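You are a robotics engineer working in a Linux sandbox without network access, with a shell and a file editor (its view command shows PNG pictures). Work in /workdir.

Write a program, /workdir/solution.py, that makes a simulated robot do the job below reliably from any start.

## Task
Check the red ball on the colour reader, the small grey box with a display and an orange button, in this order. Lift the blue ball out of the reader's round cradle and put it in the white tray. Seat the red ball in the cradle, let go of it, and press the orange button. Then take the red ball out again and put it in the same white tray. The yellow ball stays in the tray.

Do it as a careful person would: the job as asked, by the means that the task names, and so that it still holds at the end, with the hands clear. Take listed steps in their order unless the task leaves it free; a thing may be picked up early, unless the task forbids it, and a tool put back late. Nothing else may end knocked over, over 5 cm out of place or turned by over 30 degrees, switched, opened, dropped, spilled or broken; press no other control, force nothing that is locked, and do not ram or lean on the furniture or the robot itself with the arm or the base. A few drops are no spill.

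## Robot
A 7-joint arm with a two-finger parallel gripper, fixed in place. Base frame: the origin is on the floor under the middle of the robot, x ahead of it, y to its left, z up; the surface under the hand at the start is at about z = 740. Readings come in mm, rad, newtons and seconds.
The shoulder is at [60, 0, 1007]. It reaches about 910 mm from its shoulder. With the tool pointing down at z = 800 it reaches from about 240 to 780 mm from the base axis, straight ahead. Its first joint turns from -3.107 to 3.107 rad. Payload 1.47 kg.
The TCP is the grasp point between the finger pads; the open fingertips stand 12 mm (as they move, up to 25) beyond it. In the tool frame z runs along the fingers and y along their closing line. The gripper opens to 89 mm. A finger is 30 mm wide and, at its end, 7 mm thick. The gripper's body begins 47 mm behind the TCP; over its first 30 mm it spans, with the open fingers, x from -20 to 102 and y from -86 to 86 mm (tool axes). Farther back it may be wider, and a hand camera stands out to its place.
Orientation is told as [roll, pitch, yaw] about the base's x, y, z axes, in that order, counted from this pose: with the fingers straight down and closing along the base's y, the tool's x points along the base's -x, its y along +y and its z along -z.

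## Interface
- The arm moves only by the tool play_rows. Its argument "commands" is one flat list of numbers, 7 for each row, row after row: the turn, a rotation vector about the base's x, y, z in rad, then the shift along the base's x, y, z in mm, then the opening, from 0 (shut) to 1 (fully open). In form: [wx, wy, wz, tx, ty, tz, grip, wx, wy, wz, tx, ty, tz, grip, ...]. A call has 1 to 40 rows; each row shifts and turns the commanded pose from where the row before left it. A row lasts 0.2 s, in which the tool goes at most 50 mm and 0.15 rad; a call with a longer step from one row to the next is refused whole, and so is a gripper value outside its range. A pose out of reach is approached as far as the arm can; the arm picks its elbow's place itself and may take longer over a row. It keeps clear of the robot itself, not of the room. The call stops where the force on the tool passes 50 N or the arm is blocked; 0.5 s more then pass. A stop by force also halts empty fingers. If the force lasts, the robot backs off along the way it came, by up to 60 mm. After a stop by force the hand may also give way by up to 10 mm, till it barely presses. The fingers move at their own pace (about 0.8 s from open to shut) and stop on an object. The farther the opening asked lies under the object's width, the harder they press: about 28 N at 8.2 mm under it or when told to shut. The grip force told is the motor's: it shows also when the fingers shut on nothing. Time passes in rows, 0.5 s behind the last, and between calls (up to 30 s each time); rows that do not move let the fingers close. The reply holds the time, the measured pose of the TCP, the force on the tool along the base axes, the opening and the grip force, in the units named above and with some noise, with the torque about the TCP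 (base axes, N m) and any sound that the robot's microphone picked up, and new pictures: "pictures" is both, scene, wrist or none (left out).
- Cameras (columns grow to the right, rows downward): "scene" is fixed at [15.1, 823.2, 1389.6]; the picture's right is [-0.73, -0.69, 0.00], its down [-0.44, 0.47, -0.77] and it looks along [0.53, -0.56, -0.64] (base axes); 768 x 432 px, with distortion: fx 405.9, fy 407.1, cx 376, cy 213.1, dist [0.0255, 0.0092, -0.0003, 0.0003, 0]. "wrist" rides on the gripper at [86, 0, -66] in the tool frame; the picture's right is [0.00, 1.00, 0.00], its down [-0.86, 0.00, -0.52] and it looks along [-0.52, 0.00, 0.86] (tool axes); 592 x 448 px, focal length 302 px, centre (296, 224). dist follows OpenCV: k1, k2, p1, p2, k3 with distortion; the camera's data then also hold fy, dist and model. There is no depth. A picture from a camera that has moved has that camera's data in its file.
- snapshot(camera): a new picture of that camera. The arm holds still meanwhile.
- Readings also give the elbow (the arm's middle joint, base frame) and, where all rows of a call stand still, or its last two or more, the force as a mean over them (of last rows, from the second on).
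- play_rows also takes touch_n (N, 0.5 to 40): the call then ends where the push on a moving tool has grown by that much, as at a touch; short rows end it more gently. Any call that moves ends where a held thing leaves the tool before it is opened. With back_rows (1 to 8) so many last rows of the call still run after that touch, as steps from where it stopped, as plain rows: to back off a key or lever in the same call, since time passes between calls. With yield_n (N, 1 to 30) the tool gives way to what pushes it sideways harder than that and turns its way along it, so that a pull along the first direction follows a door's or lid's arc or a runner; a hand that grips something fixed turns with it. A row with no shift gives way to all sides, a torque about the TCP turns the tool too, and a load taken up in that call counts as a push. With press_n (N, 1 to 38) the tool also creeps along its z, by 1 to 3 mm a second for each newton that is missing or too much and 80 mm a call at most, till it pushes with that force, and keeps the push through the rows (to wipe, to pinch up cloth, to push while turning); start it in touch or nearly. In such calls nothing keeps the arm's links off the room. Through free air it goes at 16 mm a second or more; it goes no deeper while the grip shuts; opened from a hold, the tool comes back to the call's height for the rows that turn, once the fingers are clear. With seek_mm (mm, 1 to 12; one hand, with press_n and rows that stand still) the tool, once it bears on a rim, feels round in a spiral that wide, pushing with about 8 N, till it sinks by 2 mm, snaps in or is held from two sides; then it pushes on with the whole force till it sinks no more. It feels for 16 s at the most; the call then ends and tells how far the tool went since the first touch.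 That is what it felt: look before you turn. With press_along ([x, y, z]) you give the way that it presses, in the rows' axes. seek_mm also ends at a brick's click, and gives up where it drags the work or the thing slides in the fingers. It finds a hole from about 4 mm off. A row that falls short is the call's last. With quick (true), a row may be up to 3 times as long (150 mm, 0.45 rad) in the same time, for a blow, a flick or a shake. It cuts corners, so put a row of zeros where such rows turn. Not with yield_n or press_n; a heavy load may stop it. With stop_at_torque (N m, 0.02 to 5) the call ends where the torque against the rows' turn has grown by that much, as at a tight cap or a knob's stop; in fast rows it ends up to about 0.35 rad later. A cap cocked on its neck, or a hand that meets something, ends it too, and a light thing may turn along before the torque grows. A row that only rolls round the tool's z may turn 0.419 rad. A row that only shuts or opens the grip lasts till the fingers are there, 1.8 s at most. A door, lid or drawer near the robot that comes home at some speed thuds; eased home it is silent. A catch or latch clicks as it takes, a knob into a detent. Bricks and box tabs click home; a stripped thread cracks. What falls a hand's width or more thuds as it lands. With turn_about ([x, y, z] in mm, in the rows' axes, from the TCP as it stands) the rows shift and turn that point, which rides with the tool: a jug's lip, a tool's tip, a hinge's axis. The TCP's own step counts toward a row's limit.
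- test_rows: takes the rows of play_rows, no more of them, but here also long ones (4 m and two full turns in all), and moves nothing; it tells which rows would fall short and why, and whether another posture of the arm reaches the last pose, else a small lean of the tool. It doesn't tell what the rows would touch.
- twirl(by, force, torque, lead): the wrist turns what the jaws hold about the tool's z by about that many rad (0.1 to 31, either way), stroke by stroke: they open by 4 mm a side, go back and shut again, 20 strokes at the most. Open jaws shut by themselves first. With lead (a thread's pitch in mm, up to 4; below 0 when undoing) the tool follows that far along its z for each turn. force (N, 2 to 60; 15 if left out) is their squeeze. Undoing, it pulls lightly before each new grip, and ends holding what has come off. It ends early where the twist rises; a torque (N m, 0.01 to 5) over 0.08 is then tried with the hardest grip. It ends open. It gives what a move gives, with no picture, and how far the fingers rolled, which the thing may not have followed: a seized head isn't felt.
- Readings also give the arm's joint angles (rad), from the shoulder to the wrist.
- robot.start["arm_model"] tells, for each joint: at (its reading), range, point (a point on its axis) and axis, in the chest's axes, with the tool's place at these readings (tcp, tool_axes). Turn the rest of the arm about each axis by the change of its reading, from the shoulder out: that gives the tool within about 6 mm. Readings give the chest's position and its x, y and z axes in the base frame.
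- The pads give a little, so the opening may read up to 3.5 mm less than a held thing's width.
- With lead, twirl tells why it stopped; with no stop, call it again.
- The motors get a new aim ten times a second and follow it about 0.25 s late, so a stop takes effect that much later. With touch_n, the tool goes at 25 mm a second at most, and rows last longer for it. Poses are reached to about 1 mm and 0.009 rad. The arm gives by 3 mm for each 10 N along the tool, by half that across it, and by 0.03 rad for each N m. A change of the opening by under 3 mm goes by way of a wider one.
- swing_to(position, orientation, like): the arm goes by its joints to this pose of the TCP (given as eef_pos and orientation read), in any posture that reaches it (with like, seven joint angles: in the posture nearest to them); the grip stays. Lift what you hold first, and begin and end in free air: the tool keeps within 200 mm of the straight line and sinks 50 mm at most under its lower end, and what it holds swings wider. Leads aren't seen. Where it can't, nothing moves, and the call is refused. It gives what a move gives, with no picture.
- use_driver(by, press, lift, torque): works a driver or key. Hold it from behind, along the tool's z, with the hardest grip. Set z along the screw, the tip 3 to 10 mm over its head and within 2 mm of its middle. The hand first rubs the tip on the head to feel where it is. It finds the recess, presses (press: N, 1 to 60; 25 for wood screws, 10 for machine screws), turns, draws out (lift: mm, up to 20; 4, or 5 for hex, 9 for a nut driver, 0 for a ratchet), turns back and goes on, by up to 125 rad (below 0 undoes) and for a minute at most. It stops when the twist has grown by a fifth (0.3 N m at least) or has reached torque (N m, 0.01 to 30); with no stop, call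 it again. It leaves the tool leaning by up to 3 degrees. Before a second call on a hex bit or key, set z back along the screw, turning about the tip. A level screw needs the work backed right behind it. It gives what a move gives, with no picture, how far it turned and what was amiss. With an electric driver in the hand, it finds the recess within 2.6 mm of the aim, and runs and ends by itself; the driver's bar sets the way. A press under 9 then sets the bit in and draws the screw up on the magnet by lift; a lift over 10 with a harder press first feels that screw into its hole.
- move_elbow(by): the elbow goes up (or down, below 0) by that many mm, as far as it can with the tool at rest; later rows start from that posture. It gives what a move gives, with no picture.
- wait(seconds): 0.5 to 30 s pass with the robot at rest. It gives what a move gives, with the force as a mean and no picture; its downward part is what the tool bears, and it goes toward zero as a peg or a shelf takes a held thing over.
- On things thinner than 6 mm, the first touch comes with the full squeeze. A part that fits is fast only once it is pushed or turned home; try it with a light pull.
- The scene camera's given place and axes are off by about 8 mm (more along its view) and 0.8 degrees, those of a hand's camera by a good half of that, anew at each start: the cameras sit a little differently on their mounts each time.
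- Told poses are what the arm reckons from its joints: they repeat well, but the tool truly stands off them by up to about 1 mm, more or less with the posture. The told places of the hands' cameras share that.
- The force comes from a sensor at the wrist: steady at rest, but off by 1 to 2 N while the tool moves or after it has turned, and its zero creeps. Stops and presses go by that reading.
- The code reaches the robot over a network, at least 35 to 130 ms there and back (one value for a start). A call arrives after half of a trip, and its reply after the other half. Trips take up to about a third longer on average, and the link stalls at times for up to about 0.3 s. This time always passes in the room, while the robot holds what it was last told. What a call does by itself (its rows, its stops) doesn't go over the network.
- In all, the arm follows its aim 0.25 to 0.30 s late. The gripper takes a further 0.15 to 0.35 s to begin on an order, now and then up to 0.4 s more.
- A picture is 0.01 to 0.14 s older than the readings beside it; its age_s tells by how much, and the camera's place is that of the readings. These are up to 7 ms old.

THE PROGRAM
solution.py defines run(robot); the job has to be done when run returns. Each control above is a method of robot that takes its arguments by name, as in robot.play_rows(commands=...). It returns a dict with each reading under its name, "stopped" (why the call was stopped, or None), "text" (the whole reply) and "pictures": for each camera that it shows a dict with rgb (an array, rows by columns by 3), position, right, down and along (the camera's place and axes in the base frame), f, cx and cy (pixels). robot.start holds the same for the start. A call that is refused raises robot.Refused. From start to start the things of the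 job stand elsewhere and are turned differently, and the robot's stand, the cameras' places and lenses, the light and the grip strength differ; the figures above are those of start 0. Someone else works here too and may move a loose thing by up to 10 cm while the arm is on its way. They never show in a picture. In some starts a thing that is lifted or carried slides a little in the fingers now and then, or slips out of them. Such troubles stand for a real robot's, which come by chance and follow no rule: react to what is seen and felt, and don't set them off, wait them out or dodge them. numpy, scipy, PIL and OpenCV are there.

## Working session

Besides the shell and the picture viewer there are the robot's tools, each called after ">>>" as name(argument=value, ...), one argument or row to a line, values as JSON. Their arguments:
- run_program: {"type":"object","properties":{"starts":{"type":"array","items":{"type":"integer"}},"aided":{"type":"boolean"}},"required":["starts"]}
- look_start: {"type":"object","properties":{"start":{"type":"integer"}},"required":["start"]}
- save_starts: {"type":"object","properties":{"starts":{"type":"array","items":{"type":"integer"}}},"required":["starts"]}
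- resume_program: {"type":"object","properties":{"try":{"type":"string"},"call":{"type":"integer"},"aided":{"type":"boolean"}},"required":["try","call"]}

Start 0 reads:
time: 0.0
eef_pos: [413.7, 207.0, 1032.1]
orientation: [0.0, 0.0, 0.002]
wrist_force: [0.0, 0.0, 0.0]
wrist_torque: [0.0, 0.0, 0.0]
finger_gap: 88.8
grip_force: 0.1
joint angles: [1.052, -0.264, -0.466, 2.094, -0.122, 1.285, -2.508]
elbow: [65.1, -37.8, 1301.9]
chest position: [0.1, -0.0, 1007.0]
chest axes: [[1.0, 0.0004, 0.0], [-0.0004, 1.0, 0.0], [0.0, 0.0, 1.0]]
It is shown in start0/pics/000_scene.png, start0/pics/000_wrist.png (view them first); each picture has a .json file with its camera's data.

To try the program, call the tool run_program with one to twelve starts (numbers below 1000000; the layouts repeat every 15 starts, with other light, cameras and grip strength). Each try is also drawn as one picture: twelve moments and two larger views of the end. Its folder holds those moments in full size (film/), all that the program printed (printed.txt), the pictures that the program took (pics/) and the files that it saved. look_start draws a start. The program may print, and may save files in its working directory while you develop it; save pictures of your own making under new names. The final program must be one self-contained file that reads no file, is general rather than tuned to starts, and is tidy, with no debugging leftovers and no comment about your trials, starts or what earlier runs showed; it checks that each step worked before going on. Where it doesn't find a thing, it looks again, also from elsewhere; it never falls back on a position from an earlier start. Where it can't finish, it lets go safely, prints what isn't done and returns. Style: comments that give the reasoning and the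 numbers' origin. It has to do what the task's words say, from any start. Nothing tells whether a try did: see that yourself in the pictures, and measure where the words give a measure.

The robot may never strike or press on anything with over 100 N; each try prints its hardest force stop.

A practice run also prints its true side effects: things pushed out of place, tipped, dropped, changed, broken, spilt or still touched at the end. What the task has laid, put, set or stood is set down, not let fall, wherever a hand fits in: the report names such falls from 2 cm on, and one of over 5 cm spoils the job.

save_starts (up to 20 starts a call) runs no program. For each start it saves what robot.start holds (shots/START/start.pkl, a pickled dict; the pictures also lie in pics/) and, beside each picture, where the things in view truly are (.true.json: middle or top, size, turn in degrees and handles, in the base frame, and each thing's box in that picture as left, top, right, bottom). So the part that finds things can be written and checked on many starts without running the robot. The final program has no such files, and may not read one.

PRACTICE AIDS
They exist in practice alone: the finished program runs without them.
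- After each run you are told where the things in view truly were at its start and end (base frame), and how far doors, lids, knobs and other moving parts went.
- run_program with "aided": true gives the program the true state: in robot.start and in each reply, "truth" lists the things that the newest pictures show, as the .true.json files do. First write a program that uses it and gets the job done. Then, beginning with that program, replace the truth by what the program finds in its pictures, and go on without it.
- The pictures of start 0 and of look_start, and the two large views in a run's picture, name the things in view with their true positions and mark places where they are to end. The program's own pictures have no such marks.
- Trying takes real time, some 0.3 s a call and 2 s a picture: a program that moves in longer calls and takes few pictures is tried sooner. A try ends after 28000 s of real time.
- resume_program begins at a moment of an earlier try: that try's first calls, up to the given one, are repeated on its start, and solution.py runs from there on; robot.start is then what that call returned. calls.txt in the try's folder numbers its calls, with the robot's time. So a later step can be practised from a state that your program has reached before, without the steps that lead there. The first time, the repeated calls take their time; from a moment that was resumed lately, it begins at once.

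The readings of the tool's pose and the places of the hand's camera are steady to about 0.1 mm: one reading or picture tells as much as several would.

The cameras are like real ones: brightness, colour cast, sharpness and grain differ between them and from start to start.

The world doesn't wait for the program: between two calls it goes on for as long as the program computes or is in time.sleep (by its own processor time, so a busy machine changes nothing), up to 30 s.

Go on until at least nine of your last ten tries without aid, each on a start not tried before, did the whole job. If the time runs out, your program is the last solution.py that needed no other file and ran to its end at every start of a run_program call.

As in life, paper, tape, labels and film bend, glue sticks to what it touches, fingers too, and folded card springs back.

```bash
cd /workdir; ls -laR . | head -50; cat start0/pics/*.json
```

```text
.:
total 16
drwxr-xr-x  4 agent agent 4096 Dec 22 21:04 .
drwxr-xr-x 22 root  root  4096 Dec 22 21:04 ..
drwxr-xr-x  2 agent agent 4096 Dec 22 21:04 pics
drwxr-xr-x  3 agent agent 4096 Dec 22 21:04 start0

./pics:
total 8
drwxr-xr-x 2 agent agent 4096 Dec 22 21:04 .
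drwxr-xr-x 4 agent agent 4096 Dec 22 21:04 ..

./start0:
total 12
drwxr-xr-x 3 agent agent 4096 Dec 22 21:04 .
drwxr-xr-x 4 agent agent 4096 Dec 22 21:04 ..
drwxr-xr-x 2 agent agent 4096 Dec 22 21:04 pics

./start0/pics:
total 776
drwxr-xr-x 2 agent agent   4096 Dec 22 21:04 .
drwxr-xr-x 3 agent agent   4096 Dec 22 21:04 ..
-rw-r--r-- 1 agent agent    274 Jan  1  1970 000_scene.json
-rw-r--r-- 1 agent agent 419427 Jan  1  1970 000_scene.png
-rw-r--r-- 1 agent agent    193 Jan  1  1970 000_wrist.json
-rw-r--r-- 1 agent agent 355550 Jan  1  1970 000_wrist.png
{"position": [15.1, 823.2, 1389.6], "right": [-0.7259, -0.6878, 0.0], "down": [-0.4407, 0.4651, -0.7678], "along": [0.5281, -0.5573, -0.6407], "f": 405.9, "cx": 376.0, "cy": 213.1, "fy": 407.1, "dist": [0.0255, 0.0092, -0.0003, 0.0003, 0], "model": "radial", "age_s": 0.038}{"position": [327.1, 206.5, 1098.9], "right": [-0.0035, 1.0, -0.0002], "down": [0.8562, 0.003, 0.5166], "along": [0.5166, 0.0018, -0.8562], "f": 302.5, "cx": 296.0, "cy": 224.0, "age_s": 0.049}
```

View /workdir/start0/pics/000_scene.png

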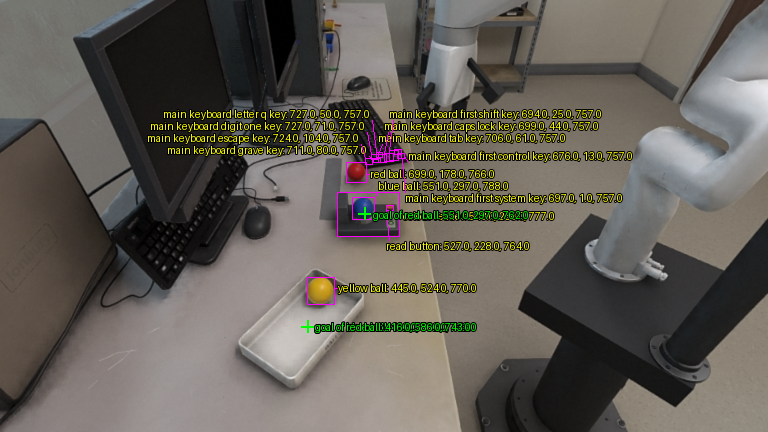

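View /workdir/start0/pics/000_wrist.png

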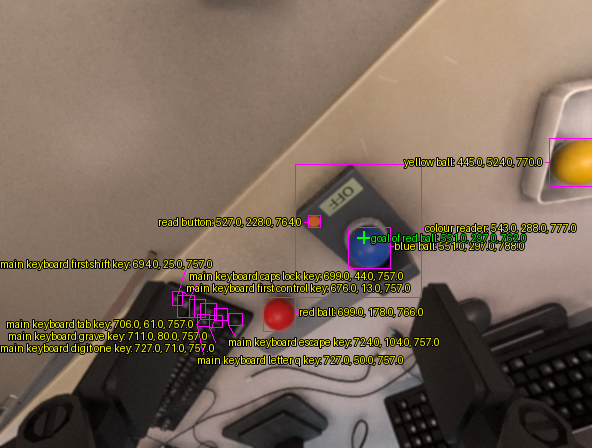

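>>> save_starts(
  starts=[0,1,2,3,4,5,6,7,8,9,10,11,12,13,14,15,16,17,18,19],
)

```text
shots/0: start.pkl, pics/000_scene.true.json, pics/000_wrist.true.json
shots/1: start.pkl, pics/000_scene.true.json, pics/000_wrist.true.json
shots/2: start.pkl, pics/000_scene.true.json, pics/000_wrist.true.json
shots/3: start.pkl, pics/000_scene.true.json, pics/000_wrist.true.json
shots/4: start.pkl, pics/000_scene.true.json, pics/000_wrist.true.json
shots/5: start.pkl, pics/000_scene.true.json, pics/000_wrist.true.json
shots/6: start.pkl, pics/000_scene.true.json, pics/000_wrist.true.json
shots/7: start.pkl, pics/000_scene.true.json, pics/000_wrist.true.json
shots/8: start.pkl, pics/000_scene.true.json, pics/000_wrist.true.json
shots/9: start.pkl, pics/000_scene.true.json, pics/000_wrist.true.json
shots/10: start.pkl, pics/000_scene.true.json, pics/000_wrist.true.json
shots/11: start.pkl, pics/000_scene.true.json, pics/000_wrist.true.json
shots/12: start.pkl, pics/000_scene.true.json, pics/000_wrist.true.json
shots/13: start.pkl, pics/000_scene.true.json, pics/000_wrist.true.json
shots/14: start.pkl, pics/000_scene.true.json, pics/000_wrist.true.json
shots/15: start.pkl, pics/000_scene.true.json, pics/000_wrist.true.json
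shots/16: start.pkl, pics/000_scene.true.json, pics/000_wrist.true.json
shots/17: start.pkl, pics/000_scene.true.json, pics/000_wrist.true.json
shots/18: start.pkl, pics/000_scene.true.json, pics/000_wrist.true.json
shots/19: start.pkl, pics/000_scene.true.json, pics/000_wrist.true.json
```

```bash
cd /workdir; ls -R shots/0; cat shots/0/pics/000_scene.true.json; echo; cat shots/0/pics/000_wrist.true.json; python3 -c "
import pickle
s=pickle.load(open('shots/0/start.pkl','rb'))
for k,v in s.items():
    if k=='pictures':
        for c,p in v.items():
            print(c,{a:(b if a!='rgb' else b.shape) for a,b in p.items()})
    else: print(k,repr(v))
"; nproc; python3 -c "import cv2,scipy,numpy,sys;print(cv2.__version__,scipy.__version__,numpy.__version__,sys.version)"; pip list 2>/dev/null
```

```text
shots/0:
pics
start.pkl

shots/0/pics:
000_scene.json
000_scene.png
000_scene.true.json
000_wrist.json
000_wrist.png
000_wrist.true.json
{"time_s": 0.0, "things": [{"name": "blue ball", "centre": [551.0, 297.0, 788.0], "size": [52.0, 52.0, 52.0], "yaw": -45.0, "tilt": 0, "foot_top_z": [762.0, 814.0], "box": [352, 197, 374, 219]}, {"name": "balls tray", "top": [416.0, 586.0, 743.0], "size": [198.0, 118.0], "yaw": -80.0}, {"name": "red ball", "centre": [699.0, 178.0, 766.0], "size": [52.0, 52.0, 52.0], "yaw": -45.0, "tilt": 27, "foot_top_z": [727.0, 805.0], "box": [346, 162, 366, 182]}, {"name": "colour reader cradle", "top": [551.0, 297.0, 762.0], "size": [54.0, 54.0], "yaw": -45.0}, {"name": "read button", "centre": [527.0, 228.0, 764.0], "handles": [[527.0, 228.0, 766.0]], "moves": "slides", "axis": [0.0, 0.0, -1.0], "now": -0.0, "shut_open": [0.0, 2.0], "box": [386, 205, 393, 210]}, {"name": "colour reader", "centre": [543.0, 288.0, 777.0], "size": [100.0, 145.0, 75.0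], "yaw": -45.0, "tilt": 0, "foot_top_z": [740.0, 815.0], "box": [337, 192, 399, 236]}, {"name": "yellow ball", "centre": [445.0, 524.0, 770.0], "size": [52.0, 52.0, 52.0], "yaw": -80.0, "tilt": 0, "foot_top_z": [744.0, 796.0], "box": [307, 277, 334, 304]}, {"name": "main keyboard grave key", "centre": [711.0, 80.0, 757.0], "handles": [[711.0, 80.0, 761.0]], "moves": "slides", "axis": [0.0, 0.0, -1.0], "now": -0.0, "shut_open": [0.0, 4.0], "box": [373, 158, 380, 162]}, {"name": "main keyboard tab key", "centre": [706.0, 61.0, 757.0], "handles": [[706.0, 61.0, 761.0]], "moves": "slides", "axis": [0.0, 0.0, -1.0], "now": -0.0, "shut_open": [0.0, 4.0], "box": [378, 154, 386, 162]}, {"name": "main keyboard first control key", "centre": [676.0, 13.0, 757.0], "handles": [[676.0, 13.0, 761.0]], "moves": "slides", "axis": [0.0, 0.0, -1.0], "now": -0.0, "shut_open": [0.0, 4.0], "box": [397, 153, 404, 158]}, {"name": "main keyboard escape key", "centre": [724.0, 104.0, 757.0], "handles": [[724.0, 104.0, 761.0]], "moves": "slides", "axis": [0.0, 0.0, -1.0], "now": -0.0, "shut_open": [0.0, 4.0], "box": [365, 158, 372, 164]}, {"name": "main keyboard caps lock key", "centre": [699.0, 44.0, 757.0], "handles": [[699.0, 44.0, 761.0]], "moves": "slides", "axis": [0.0, 0.0, -1.0], "now": -0.0, "shut_open": [0.0, 4.0], "box": [384, 153, 393, 161]}, {"name": "main keyboard first shift key", "centre": [694.0, 25.0, 757.0], "handles": [[694.0, 25.0, 761.0]], "moves": "slides", "axis": [0.0, 0.0, -1.0], "now": -0.0, "shut_open": [0.0, 4.0], "box": [389, 150, 398, 160]}, {"name": "main keyboard digit one key", "centre": [727.0, 71.0, 757.0], "handles": [[727.0, 71.0, 761.0]], "moves": "slides", "axis": [0.0, 0.0, -1.0], "now": -0.0, "shut_open": [0.0, 4.0], "box": [371, 154, 378, 159]}, {"name":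 "main keyboard letter q key", "centre": [727.0, 50.0, 757.0], "handles": [[727.0, 50.0, 761.0]], "moves": "slides", "axis": [0.0, 0.0, -1.0], "now": -0.0, "shut_open": [0.0, 4.0], "box": [376, 152, 382, 157]}, {"name": "main keyboard first system key", "centre": [697.0, 1.0, 757.0], "handles": [[697.0, 1.0, 761.0]], "moves": "slides", "axis": [0.0, 0.0, -1.0], "now": -0.0, "shut_open": [0.0, 4.0], "box": [394, 149, 401, 154]}]}
{"time_s": 0.0, "things": [{"name": "blue ball", "centre": [551.0, 297.0, 788.0], "size": [52.0, 52.0, 52.0], "yaw": -45.0, "tilt": 0, "foot_top_z": [762.0, 814.0], "box": [348, 227, 390, 268]}, {"name": "balls tray", "top": [416.0, 586.0, 743.0], "size": [198.0, 118.0], "yaw": -80.0}, {"name": "red ball", "centre": [699.0, 178.0, 766.0], "size": [52.0, 52.0, 52.0], "yaw": -45.0, "tilt": 27, "foot_top_z": [727.0, 805.0], "box": [263, 297, 295, 331]}, {"name": "colour reader cradle", "top": [551.0, 297.0, 762.0], "size": [54.0, 54.0], "yaw": -45.0}, {"name": "read button", "centre": [527.0, 228.0, 764.0], "handles": [[527.0, 228.0, 766.0]], "moves": "slides", "axis": [0.0, 0.0, -1.0], "now": -0.0, "shut_open": [0.0, 2.0], "box": [308, 215, 320, 227]}, {"name": "colour reader", "centre": [543.0, 288.0, 777.0], "size": [100.0, 145.0, 75.0], "yaw": -45.0, "tilt": 0, "foot_top_z": [740.0, 815.0], "box": [295, 164, 421, 297]}, {"name": "yellow ball", "centre": [445.0, 524.0, 770.0], "size": [52.0, 52.0, 52.0], "yaw": -80.0, "tilt": 0, "foot_top_z": [744.0, 796.0], "box": [549, 138, 592, 186]}, {"name": "main keyboard grave key", "centre": [711.0, 80.0, 757.0], "handles": [[711.0, 80.0, 761.0]], "moves": "slides", "axis": [0.0, 0.0, -1.0], "now": -0.0, "shut_open": [0.0, 4.0], "box": [214, 308, 227, 320]}, {"name": "main keyboard tab key", "centre": [706.0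, 61.0, 757.0], "handles": [[706.0, 61.0, 761.0]], "moves": "slides", "axis": [0.0, 0.0, -1.0], "now": -0.0, "shut_open": [0.0, 4.0], "box": [200, 303, 216, 319]}, {"name": "main keyboard first control key", "centre": [676.0, 13.0, 757.0], "handles": [[676.0, 13.0, 761.0]], "moves": "slides", "axis": [0.0, 0.0, -1.0], "now": -0.0, "shut_open": [0.0, 4.0], "box": [172, 291, 182, 305]}, {"name": "main keyboard escape key", "centre": [724.0, 104.0, 757.0], "handles": [[724.0, 104.0, 761.0]], "moves": "slides", "axis": [0.0, 0.0, -1.0], "now": -0.0, "shut_open": [0.0, 4.0], "box": [228, 313, 242, 325]}, {"name": "main keyboard caps lock key", "centre": [699.0, 44.0, 757.0], "handles": [[699.0, 44.0, 761.0]], "moves": "slides", "axis": [0.0, 0.0, -1.0], "now": -0.0, "shut_open": [0.0, 4.0], "box": [189, 299, 205, 317]}, {"name": "main keyboard first shift key", "centre": [694.0, 25.0, 757.0], "handles": [[694.0, 25.0, 761.0]], "moves": "slides", "axis": [0.0, 0.0, -1.0], "now": -0.0, "shut_open": [0.0, 4.0], "box": [177, 295, 194, 317]}, {"name": "main keyboard digit one key", "centre": [727.0, 71.0, 757.0], "handles": [[727.0, 71.0, 761.0]], "moves": "slides", "axis": [0.0, 0.0, -1.0], "now": -0.0, "shut_open": [0.0, 4.0], "box": [209, 315, 222, 327]}, {"name": "main keyboard letter q key", "centre": [727.0, 50.0, 757.0], "handles": [[727.0, 50.0, 761.0]], "moves": "slides", "axis": [0.0, 0.0, -1.0], "now": -0.0, "shut_open": [0.0, 4.0], "box": [197, 314, 209, 326]}, {"name": "main keyboard first system key", "centre": [697.0, 1.0, 757.0], "handles": [[697.0, 1.0, 761.0]], "moves": "slides", "axis": [0.0, 0.0, -1.0], "now": -0.0, "shut_open": [0.0, 4.0]}]}stopped None
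text 'time: 0.0\neef_pos: [413.7, 207.0, 1032.1]\norientation: [0.0, 0.0, 0.002]\nwrist_force: [0.0, 0.0, 0.0]\nwrist_torque: [0.0, 0.0, 0.0]\nfinger_gap: 88.8\ngrip_force: 0.1\njoint angles: [1.052, -0.264, -0.466, 2.094, -0.122, 1.285, -2.508]\nelbow: [65.1, -37.8, 1301.9]\nchest position: [0.1, -0.0, 1007.0]\nchest axes: [[1.0, 0.0004, 0.0], [-0.0004, 1.0, 0.0], [0.0, 0.0, 1.0]]'
time 0.0
eef_pos [413.7, 207.0, 1032.1]
orientation [0.0, 0.0, 0.002]
wrist_force [0.0, 0.0, 0.0]
wrist_torque [0.0, 0.0, 0.0]
finger_gap 88.8
grip_force 0.1
joint angles [1.052, -0.264, -0.466, 2.094, -0.122, 1.285, -2.508]
elbow [65.1, -37.8, 1301.9]
chest position [0.1, -0.0, 1007.0]
chest axes [[1.0, 0.0004, 0.0], [-0.0004, 1.0, 0.0], [0.0, 0.0, 1.0]]
scene {'position': array([  15.1,  823.2, 1389.6]), 'right': array([-0.7259, -0.6878,  0.    ]), 'down': array([-0.4407,  0.4651, -0.7678]), 'along': array([ 0.5281, -0.5573, -0.6407]), 'f': 405.9, 'cx': 376.0, 'cy': 213.1, 'fy': 407.1, 'dist': array([ 0.0255,  0.0092, -0.0003,  0.0003,  0.    ]), 'model': 'radial', 'age_s': 0.038, 'rgb': (432, 768, 3)}
wrist {'position': array([ 327.1,  206.5, 1098.9]), 'right': array([-3.5e-03,  1.0e+00, -2.0e-04]), 'down': array([0.8562, 0.003 , 0.5166]), 'along': array([ 0.5166,  0.0018, -0.8562]), 'f': 302.5, 'cx': 296.0, 'cy': 224.0, 'age_s': 0.049, 'rgb': (448, 592, 3)}
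arm_model {'at': [1.05278, -0.26267, -0.46618, 2.09527, -0.12147, 1.28474, -2.50786], 'range': [[-3.05433, 3.05433], [-2.02458, 2.05949], [-3.05433, 3.05433], [-0.05236, 3.15905], [-3.05433, 3.05433], [-1.65806, 3.10669], [-3.05433, 3.05433]], 'point': [[60.0, 0.0, 0.0], [60.0, 0.0, 0.0], [22.3, -66.1, 282.9], [65.3, -38.4, 295.1], [352.8, 161.8, 272.1], [352.8, 161.8, 272.1], [413.9, 206.8, 175.0]], 'axis': [[0.0, 0.0, 1.0], [-0.8688, 0.4951, 0.0], [-0.1286, -0.2256, 0.9657], [-0.5611, 0.8194, 0.1167], [0.7722, 0.569, -0.2828], [-0.5931, 0.8051, 0.0005], [-0.0008, 0.0, -1.0]], 'slides': [False, False, False, False, False, False, False], 'tcp': [413.8, 206.9, 25.2], 'tool_axes': [[-1.0, -0.0012, 0.0008], [-0.0012, 1.0, 0.0], [-0.0008, 0.0, -1.0]]}
2
4.12.0 1.16.1 2.3.5 3.13.15 (main, Aug  5 2026, 12:25:43) [GCC 15.3.0]
```

```bash
cd /workdir; cat > summ.py <<'E'
import pickle,json,sys,numpy as np,cv2
ims=[];ws=[]
for i in range(20):
    s=pickle.load(open(f'shots/{i}/start.pkl','rb'))
    T={}
    for c in('scene','wrist'):
        for t in json.load(open(f'shots/{i}/pics/000_{c}.true.json'))['things']:
            T.setdefault(t['name'],t); T[t['name']].setdefault('in',[]).append(c[0]) if 'box' in t else None
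    print(i,s['eef_pos'],s['orientation'],s['chest position'],s['pictures']['scene']['position'],s['pictures']['scene']['rgb'].shape,s['pictures']['wrist']['rgb'].shape,s['pictures']['wrist']['f'])
    for n,t in T.items():
        if 'key' in n: continue
        print('    ',n,t.get('centre',t.get('top')),t.get('size'),t.get('yaw'),t.get('in'))
    ims.append(s['pictures']['scene']['rgb']);ws.append(s['pictures']['wrist']['rgb'])
for k in range(0,20,4):
    im=np.vstack([np.hstack(ims[k:k+2]),np.hstack(ims[k+2:k+4])]);cv2.imwrite(f'pics/sc{k}.png',im[...,::-1])
for k in range(0,18,6):
    im=np.vstack([np.hstack(ws[k:k+3]),np.hstack(ws[k+3:k+6])]);cv2.imwrite(f'pics/wr{k}.png',im[...,::-1])
E
python3 summ.py
```

```text
0 [413.7, 207.0, 1032.1] [0.0, 0.0, 0.002] [0.1, -0.0, 1007.0] [  15.1  823.2 1389.6] (432, 768, 3) (448, 592, 3) 302.5
     blue ball [551.0, 297.0, 788.0] [52.0, 52.0, 52.0] -45.0 ['s', 'w']
     balls tray [416.0, 586.0, 743.0] [198.0, 118.0] -80.0 None
     red ball [699.0, 178.0, 766.0] [52.0, 52.0, 52.0] -45.0 ['s', 'w']
     colour reader cradle [551.0, 297.0, 762.0] [54.0, 54.0] -45.0 None
     read button [527.0, 228.0, 764.0] None None ['s', 'w']
     colour reader [543.0, 288.0, 777.0] [100.0, 145.0, 75.0] -45.0 ['s', 'w']
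     yellow ball [445.0, 524.0, 770.0] [52.0, 52.0, 52.0] -80.0 ['s', 'w']
1 [384.8, 116.3, 1087.2] [0.002, 0.0, 0.0] [-0.1, 0.1, 1007.0] [ 878.8 -163.4 1377.9] (432, 768, 3) (448, 592, 3) 302.5
     blue ball [587.0, 333.0, 788.0] [52.0, 52.0, 52.0] -45.0 ['s', 'w']
     balls tray [514.0, 534.0, 743.0] [198.0, 118.0] -110.0 None
     red ball [734.0, 213.0, 766.0] [52.0, 52.0, 52.0] -45.0 ['s', 'w']
     colour reader cradle [587.0, 333.0, 762.0] [54.0, 54.0] -45.0 None
     read button [563.0, 263.0, 764.0] None None ['s', 'w']
     colour reader [578.0, 324.0, 777.0] [100.0, 145.0, 75.0] -45.0 ['s', 'w']
2 [432.3, -24.9, 1037.9] [0.001, -0.001, 0.002] [-0.1, -0.1, 1007.0] [ 997.1 -188.3 1798.5] (432, 768, 3) (448, 592, 3) 302.5
     blue ball [516.0, 262.0, 788.0] [52.0, 52.0, 52.0] -45.0 ['s', 'w']
     balls tray [415.0, 526.0, 743.0] [198.0, 118.0] -41.0 None
     red ball [663.0, 143.0, 766.0] [52.0, 52.0, 52.0] -45.0 ['s', 'w']
     colour reader cradle [516.0, 262.0, 762.0] [54.0, 54.0] -45.0 None
     read button [492.0, 193.0, 764.0] None None ['s', 'w']
3 [458.3, -65.3, 987.6] [0.0, 0.0, 0.002] [-0.1, 0.1, 1007.0] [ 914.6 -159.9 1414.6] (432, 768, 3) (448, 592, 3) 302.5
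     blue ball [516.0, 333.0, 788.0] [52.0, 52.0, 52.0] -45.0 ['s']
     balls tray [463.0, 511.0, 743.0] [198.0, 118.0] -117.0 None
     red ball [663.0, 213.0, 766.0] [52.0, 52.0, 52.0] -45.0 ['s', 'w']
     colour reader cradle [516.0, 333.0, 762.0] [54.0, 54.0] -45.0 None
     read button [492.0, 263.0, 764.0] None None ['s']
4 [394.0, 142.6, 1089.7] [0.0, 0.0, 0.0] [0.1, 0.1, 1007.0] [ 546.8 -345.3 1354.2] (432, 768, 3) (448, 592, 3) 302.5
     blue ball [516.0, 262.0, 788.0] [52.0, 52.0, 52.0] -45.0 ['s', 'w']
     balls tray [437.0, 480.0, 743.0] [198.0, 118.0] -61.0 None
     red ball [663.0, 143.0, 766.0] [52.0, 52.0, 52.0] -45.0 ['s', 'w']
     colour reader cradle [516.0, 262.0, 762.0] [54.0, 54.0] -45.0 None
     read button [492.0, 193.0, 764.0] None None ['s', 'w']
     colour reader [507.0, 253.0, 777.0] [100.0, 145.0, 75.0] -45.0 ['s', 'w']
     yellow ball [484.0, 431.0, 770.0] [52.0, 52.0, 52.0] -61.0 ['s', 'w']
5 [460.5, -49.5, 1056.3] [0.0, 0.0, 0.002] [-0.1, -0.3, 1007.0] [ 936.6  319.2 1621.8] (432, 768, 3) (448, 592, 3) 302.5
     blue ball [551.0, 368.0, 788.0] [52.0, 52.0, 52.0] -45.0 ['s']
     balls tray [370.0, 622.0, 743.0] [198.0, 118.0] -13.0 None
     red ball [699.0, 249.0, 766.0] [52.0, 52.0, 52.0] -45.0 ['s', 'w']
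     colour reader cradle [551.0, 368.0, 762.0] [54.0, 54.0] -45.0 None
     read button [527.0, 299.0, 764.0] None None ['s', 'w']
6 [343.6, 373.7, 1051.6] [-0.002, 0.0, 0.002] [-0.0, 0.0, 1007.0] [ 882.   101.6 1572.7] (432, 768, 3) (448, 592, 3) 302.5
     blue ball [551.0, 297.0, 788.0] [52.0, 52.0, 52.0] -45.0 ['s', 'w']
     balls tray [428.0, 625.0, 743.0] [198.0, 118.0] -79.0 ['s', 'w']
     red ball [699.0, 178.0, 766.0] [52.0, 52.0, 52.0] -45.0 ['s', 'w']
     colour reader cradle [551.0, 297.0, 762.0] [54.0, 54.0] -45.0 None
     read button [527.0, 228.0, 764.0] None None ['s', 'w']
     yellow ball [459.0, 564.0, 770.0] [52.0, 52.0, 52.0] -79.0 ['s', 'w']
     colour reader [543.0, 288.0, 777.0] [100.0, 145.0, 75.0] -45.0 ['s', 'w']
7 [208.5, 355.0, 1063.9] [0.0, 0.0, 0.002] [-0.0, -0.1, 1007.0] [ 562.7 -316.4 1413.3] (432, 768, 3) (448, 592, 3) 302.5
     blue ball [551.0, 297.0, 788.0] [52.0, 52.0, 52.0] -45.0 ['s', 'w']
     balls tray [314.0, 521.0, 743.0] [198.0, 118.0] 168.0 ['s', 'w']
     red ball [699.0, 178.0, 766.0] [52.0, 52.0, 52.0] -45.0 ['s', 'w']
     colour reader cradle [551.0, 297.0, 762.0] [54.0, 54.0] -45.0 None
     read button [527.0, 228.0, 764.0] None None ['s', 'w']
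     yellow ball [245.0, 516.0, 770.0] [52.0, 52.0, 52.0] 168.0 ['s', 'w']
8 [378.9, 98.8, 1074.0] [0.002, 0.0, 0.0] [-0.2, -0.1, 1007.1] [-163.5  596.2 1454.7] (432, 768, 3) (448, 592, 3) 302.5
     blue ball [481.0, 297.0, 788.0] [52.0, 52.0, 52.0] -45.0 ['s', 'w']
     balls tray [238.0, 482.0, 743.0] [198.0, 118.0] 61.0 None
     red ball [628.0, 178.0, 766.0] [52.0, 52.0, 52.0] -45.0 ['s', 'w']
     colour reader cradle [481.0, 297.0, 762.0] [54.0, 54.0] -45.0 None
     read button [457.0, 228.0, 764.0] None None ['s', 'w']
     colour reader [472.0, 288.0, 777.0] [100.0, 145.0, 75.0] -45.0 ['s', 'w']
9 [159.1, 422.5, 1068.8] [0.002, -0.002, 0.001] [0.1, -0.2, 1007.0] [ 392.1  974.6 1375. ] (432, 768, 3) (448, 592, 3) 302.5
     blue ball [551.0, 368.0, 788.0] [52.0, 52.0, 52.0] -45.0 ['s', 'w']
     balls tray [335.0, 481.0, 743.0] [198.0, 118.0] 117.0 ['s', 'w']
     red ball [699.0, 249.0, 766.0] [52.0, 52.0, 52.0] -45.0 ['s', 'w']
     colour reader cradle [551.0, 368.0, 762.0] [54.0, 54.0] -45.0 None
     read button [527.0, 299.0, 764.0] None None ['s', 'w']
     yellow ball [289.0, 532.0, 770.0] [52.0, 52.0, 52.0] 117.0 ['s', 'w']
10 [408.3, -36.6, 1089.2] [0.0, 0.0, 0.0] [-0.0, 0.0, 1007.1] [1066.4   51.6 1338.7] (432, 768, 3) (448, 592, 3) 302.5
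     blue ball [552.0, 297.0, 788.0] [52.0, 52.0, 52.0] -45.0 ['s', 'w']
     balls tray [320.0, 429.0, 743.0] [198.0, 118.0] 132.0 None
     red ball [699.0, 178.0, 766.0] [52.0, 52.0, 52.0] -45.0 ['s', 'w']
     colour reader cradle [552.0, 297.0, 762.0] [54.0, 54.0] -45.0 None
     read button [528.0, 228.0, 764.0] None None ['s', 'w']
11 [392.9, 244.0, 1080.6] [0.0, 0.0, 0.0] [0.1, 0.0, 1007.2] [ -46.4  654.4 1296.1] (432, 768, 3) (448, 592, 3) 302.5
     blue ball [622.0, 297.0, 788.0] [52.0, 52.0, 52.0] -45.0 ['s', 'w']
     balls tray [511.0, 533.0, 743.0] [198.0, 118.0] -46.0 None
     red ball [769.0, 178.0, 766.0] [52.0, 52.0, 52.0] -45.0 ['s', 'w']
     colour reader cradle [622.0, 297.0, 762.0] [54.0, 54.0] -45.0 None
     read button [598.0, 228.0, 764.0] None None ['s', 'w']
     colour reader [613.0, 288.0, 777.0] [100.0, 145.0, 75.0] -45.0 ['s', 'w']
     yellow ball [570.0, 498.0, 770.0] [52.0, 52.0, 52.0] -46.0 ['s', 'w']
12 [390.7, 283.0, 987.2] [0.0, 0.0, 0.0] [-0.0, 0.1, 1006.9] [  42.9  869.7 1429.9] (432, 768, 3) (448, 592, 3) 302.5
     blue ball [587.0, 262.0, 788.0] [52.0, 52.0, 52.0] -45.0 ['s', 'w']
     balls tray [285.0, 540.0, 743.0] [198.0, 118.0] -165.0 ['s', 'w']
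     red ball [734.0, 143.0, 766.0] [52.0, 52.0, 52.0] -45.0 ['s', 'w']
     colour reader cradle [587.0, 262.0, 762.0] [54.0, 54.0] -45.0 None
     read button [563.0, 193.0, 764.0] None None ['s', 'w']
     colour reader [578.0, 253.0, 777.0] [100.0, 145.0, 75.0] -45.0 ['s', 'w']
     yellow ball [226.0, 506.0, 770.0] [52.0, 52.0, 52.0] -165.0 ['s']
13 [452.8, 282.3, 1040.8] [-0.002, 0.002, 0.002] [-0.0, -0.1, 1007.0] [ 988.2 -112.8 1307.6] (432, 768, 3) (448, 592, 3) 302.5
     blue ball [516.0, 262.0, 788.0] [52.0, 52.0, 52.0] -45.0 ['s', 'w']
     balls tray [369.0, 464.0, 743.0] [198.0, 118.0] -124.0 ['s', 'w']
     red ball [663.0, 143.0, 766.0] [52.0, 52.0, 52.0] -45.0 ['s', 'w']
     colour reader cradle [516.0, 262.0, 762.0] [54.0, 54.0] -45.0 None
     read button [492.0, 193.0, 764.0] None None ['s', 'w']
     colour reader [507.0, 253.0, 777.0] [100.0, 145.0, 75.0] -45.0 ['s', 'w']
     yellow ball [347.0, 399.0, 770.0] [52.0, 52.0, 52.0] -124.0 ['s', 'w']
     spare monitor screen [750.0, 514.0, 1083.0] None None ['s', 'w']
     spare mouse second button [711.0, 414.0, 764.0] None None ['s', 'w']
     spare mouse [699.0, 443.0, 758.0] [62.0, 112.0, 36.0] -129.0 ['s', 'w']
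     spare mouse wheel [721.0, 425.0, 764.0] None None ['s', 'w']
     programming lead square plug [737.0, 348.0, 745.0] [12.0, 11.0, 45.0] 138.0 ['s', 'w']
     spare mouse main button [730.0, 437.0, 764.0] None None ['s', 'w']
14 [194.5, 377.6, 1058.5] [-0.002, 0.0, 0.0] [-0.0, -0.2, 1007.0] [ 157.7  819.6 1402.5] (432, 768, 3) (448, 592, 3) 302.5
     blue ball [622.0, 297.0, 788.0] [52.0, 52.0, 52.0] -45.0 ['s', 'w']
     balls tray [384.0, 490.0, 743.0] [198.0, 118.0] -139.0 ['s', 'w']
     red ball [769.0, 178.0, 766.0] [52.0, 52.0, 52.0] -45.0 ['s', 'w']
     colour reader cradle [622.0, 297.0, 762.0] [54.0, 54.0] -45.0 None
     read button [598.0, 228.0, 764.0] None None ['s', 'w']
     yellow ball [346.0, 433.0, 770.0] [52.0, 52.0, 52.0] -139.0 ['s', 'w']
15 [148.0, 424.9, 1057.9] [0.0, 0.0, 0.0] [-0.1, 0.0, 1007.2] [ 998.3   87.4 1466.6] (432, 768, 3) (448, 592, 3) 302.5
     blue ball [551.0, 297.0, 788.0] [52.0, 52.0, 52.0] -45.0 ['s', 'w']
     balls tray [416.0, 586.0, 743.0] [198.0, 118.0] -80.0 ['s', 'w']
     red ball [699.0, 178.0, 766.0] [52.0, 52.0, 52.0] -45.0 ['s', 'w']
     colour reader cradle [551.0, 297.0, 762.0] [54.0, 54.0] -45.0 None
     read button [527.0, 228.0, 764.0] None None ['s', 'w']
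     yellow ball [445.0, 524.0, 770.0] [52.0, 52.0, 52.0] -80.0 ['s', 'w']
16 [362.2, 148.3, 1037.1] [0.0, 0.0, 0.0] [-0.1, -0.1, 1007.0] [ 878.6   60.4 1532.3] (432, 768, 3) (448, 592, 3) 302.5
     blue ball [587.0, 333.0, 788.0] [52.0, 52.0, 52.0] -45.0 ['s', 'w']
     balls tray [514.0, 534.0, 743.0] [198.0, 118.0] -110.0 None
     red ball [734.0, 213.0, 766.0] [52.0, 52.0, 52.0] -45.0 ['s', 'w']
     colour reader cradle [587.0, 333.0, 762.0] [54.0, 54.0] -45.0 None
     read button [563.0, 263.0, 764.0] None None ['s', 'w']
     colour reader [578.0, 324.0, 777.0] [100.0, 145.0, 75.0] -45.0 ['s', 'w']
     yellow ball [508.0, 466.0, 770.0] [52.0, 52.0, 52.0] -110.0 ['s', 'w']
17 [365.2, 284.5, 1087.1] [0.0, 0.0, 0.002] [0.1, 0.0, 1007.0] [ 738.2 -372.7 1800.9] (432, 768, 3) (448, 592, 3) 302.5
     blue ball [516.0, 262.0, 788.0] [52.0, 52.0, 52.0] -45.0 ['s', 'w']
     balls tray [415.0, 526.0, 743.0] [198.0, 118.0] -41.0 ['s', 'w']
     red ball [663.0, 143.0, 766.0] [52.0, 52.0, 52.0] -45.0 ['s', 'w']
     colour reader cradle [516.0, 262.0, 762.0] [54.0, 54.0] -45.0 None
     read button [492.0, 193.0, 764.0] None None ['s', 'w']
     colour reader [507.0, 253.0, 777.0] [100.0, 145.0, 75.0] -45.0 ['s', 'w']
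     yellow ball [476.0, 495.0, 770.0] [52.0, 52.0, 52.0] -41.0 ['s', 'w']
     spare monitor screen [750.0, 514.0, 1083.0] None None ['s', 'w']
18 [367.4, 134.8, 1057.2] [0.002, 0.0, 0.0] [-0.0, 0.0, 1007.0] [ 832.8   40.2 1503.8] (432, 768, 3) (448, 592, 3) 302.5
     blue ball [516.0, 333.0, 788.0] [52.0, 52.0, 52.0] -45.0 ['s', 'w']
     balls tray [463.0, 511.0, 743.0] [198.0, 118.0] -117.0 None
     red ball [663.0, 213.0, 766.0] [52.0, 52.0, 52.0] -45.0 ['s', 'w']
     colour reader cradle [516.0, 333.0, 762.0] [54.0, 54.0] -45.0 None
     read button [492.0, 263.0, 764.0] None None ['s', 'w']
     colour reader [507.0, 324.0, 777.0] [100.0, 145.0, 75.0] -45.0 ['s', 'w']
     yellow ball [449.0, 444.0, 770.0] [52.0, 52.0, 52.0] -117.0 ['s', 'w']
19 [448.2, 114.9, 1026.2] [-0.001, 0.0, 0.002] [0.0, 0.1, 1007.0] [ 129.6  667.8 1492.3] (432, 768, 3) (448, 592, 3) 302.5
     blue ball [516.0, 262.0, 788.0] [52.0, 52.0, 52.0] -45.0 ['s', 'w']
     balls tray [437.0, 480.0, 743.0] [198.0, 118.0] -61.0 None
     red ball [663.0, 143.0, 766.0] [52.0, 52.0, 52.0] -45.0 ['s', 'w']
     colour reader cradle [516.0, 262.0, 762.0] [54.0, 54.0] -45.0 None
     read button [492.0, 193.0, 764.0] None None ['s', 'w']
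     colour reader [507.0, 253.0, 777.0] [100.0, 145.0, 75.0] -45.0 ['s', 'w']
```

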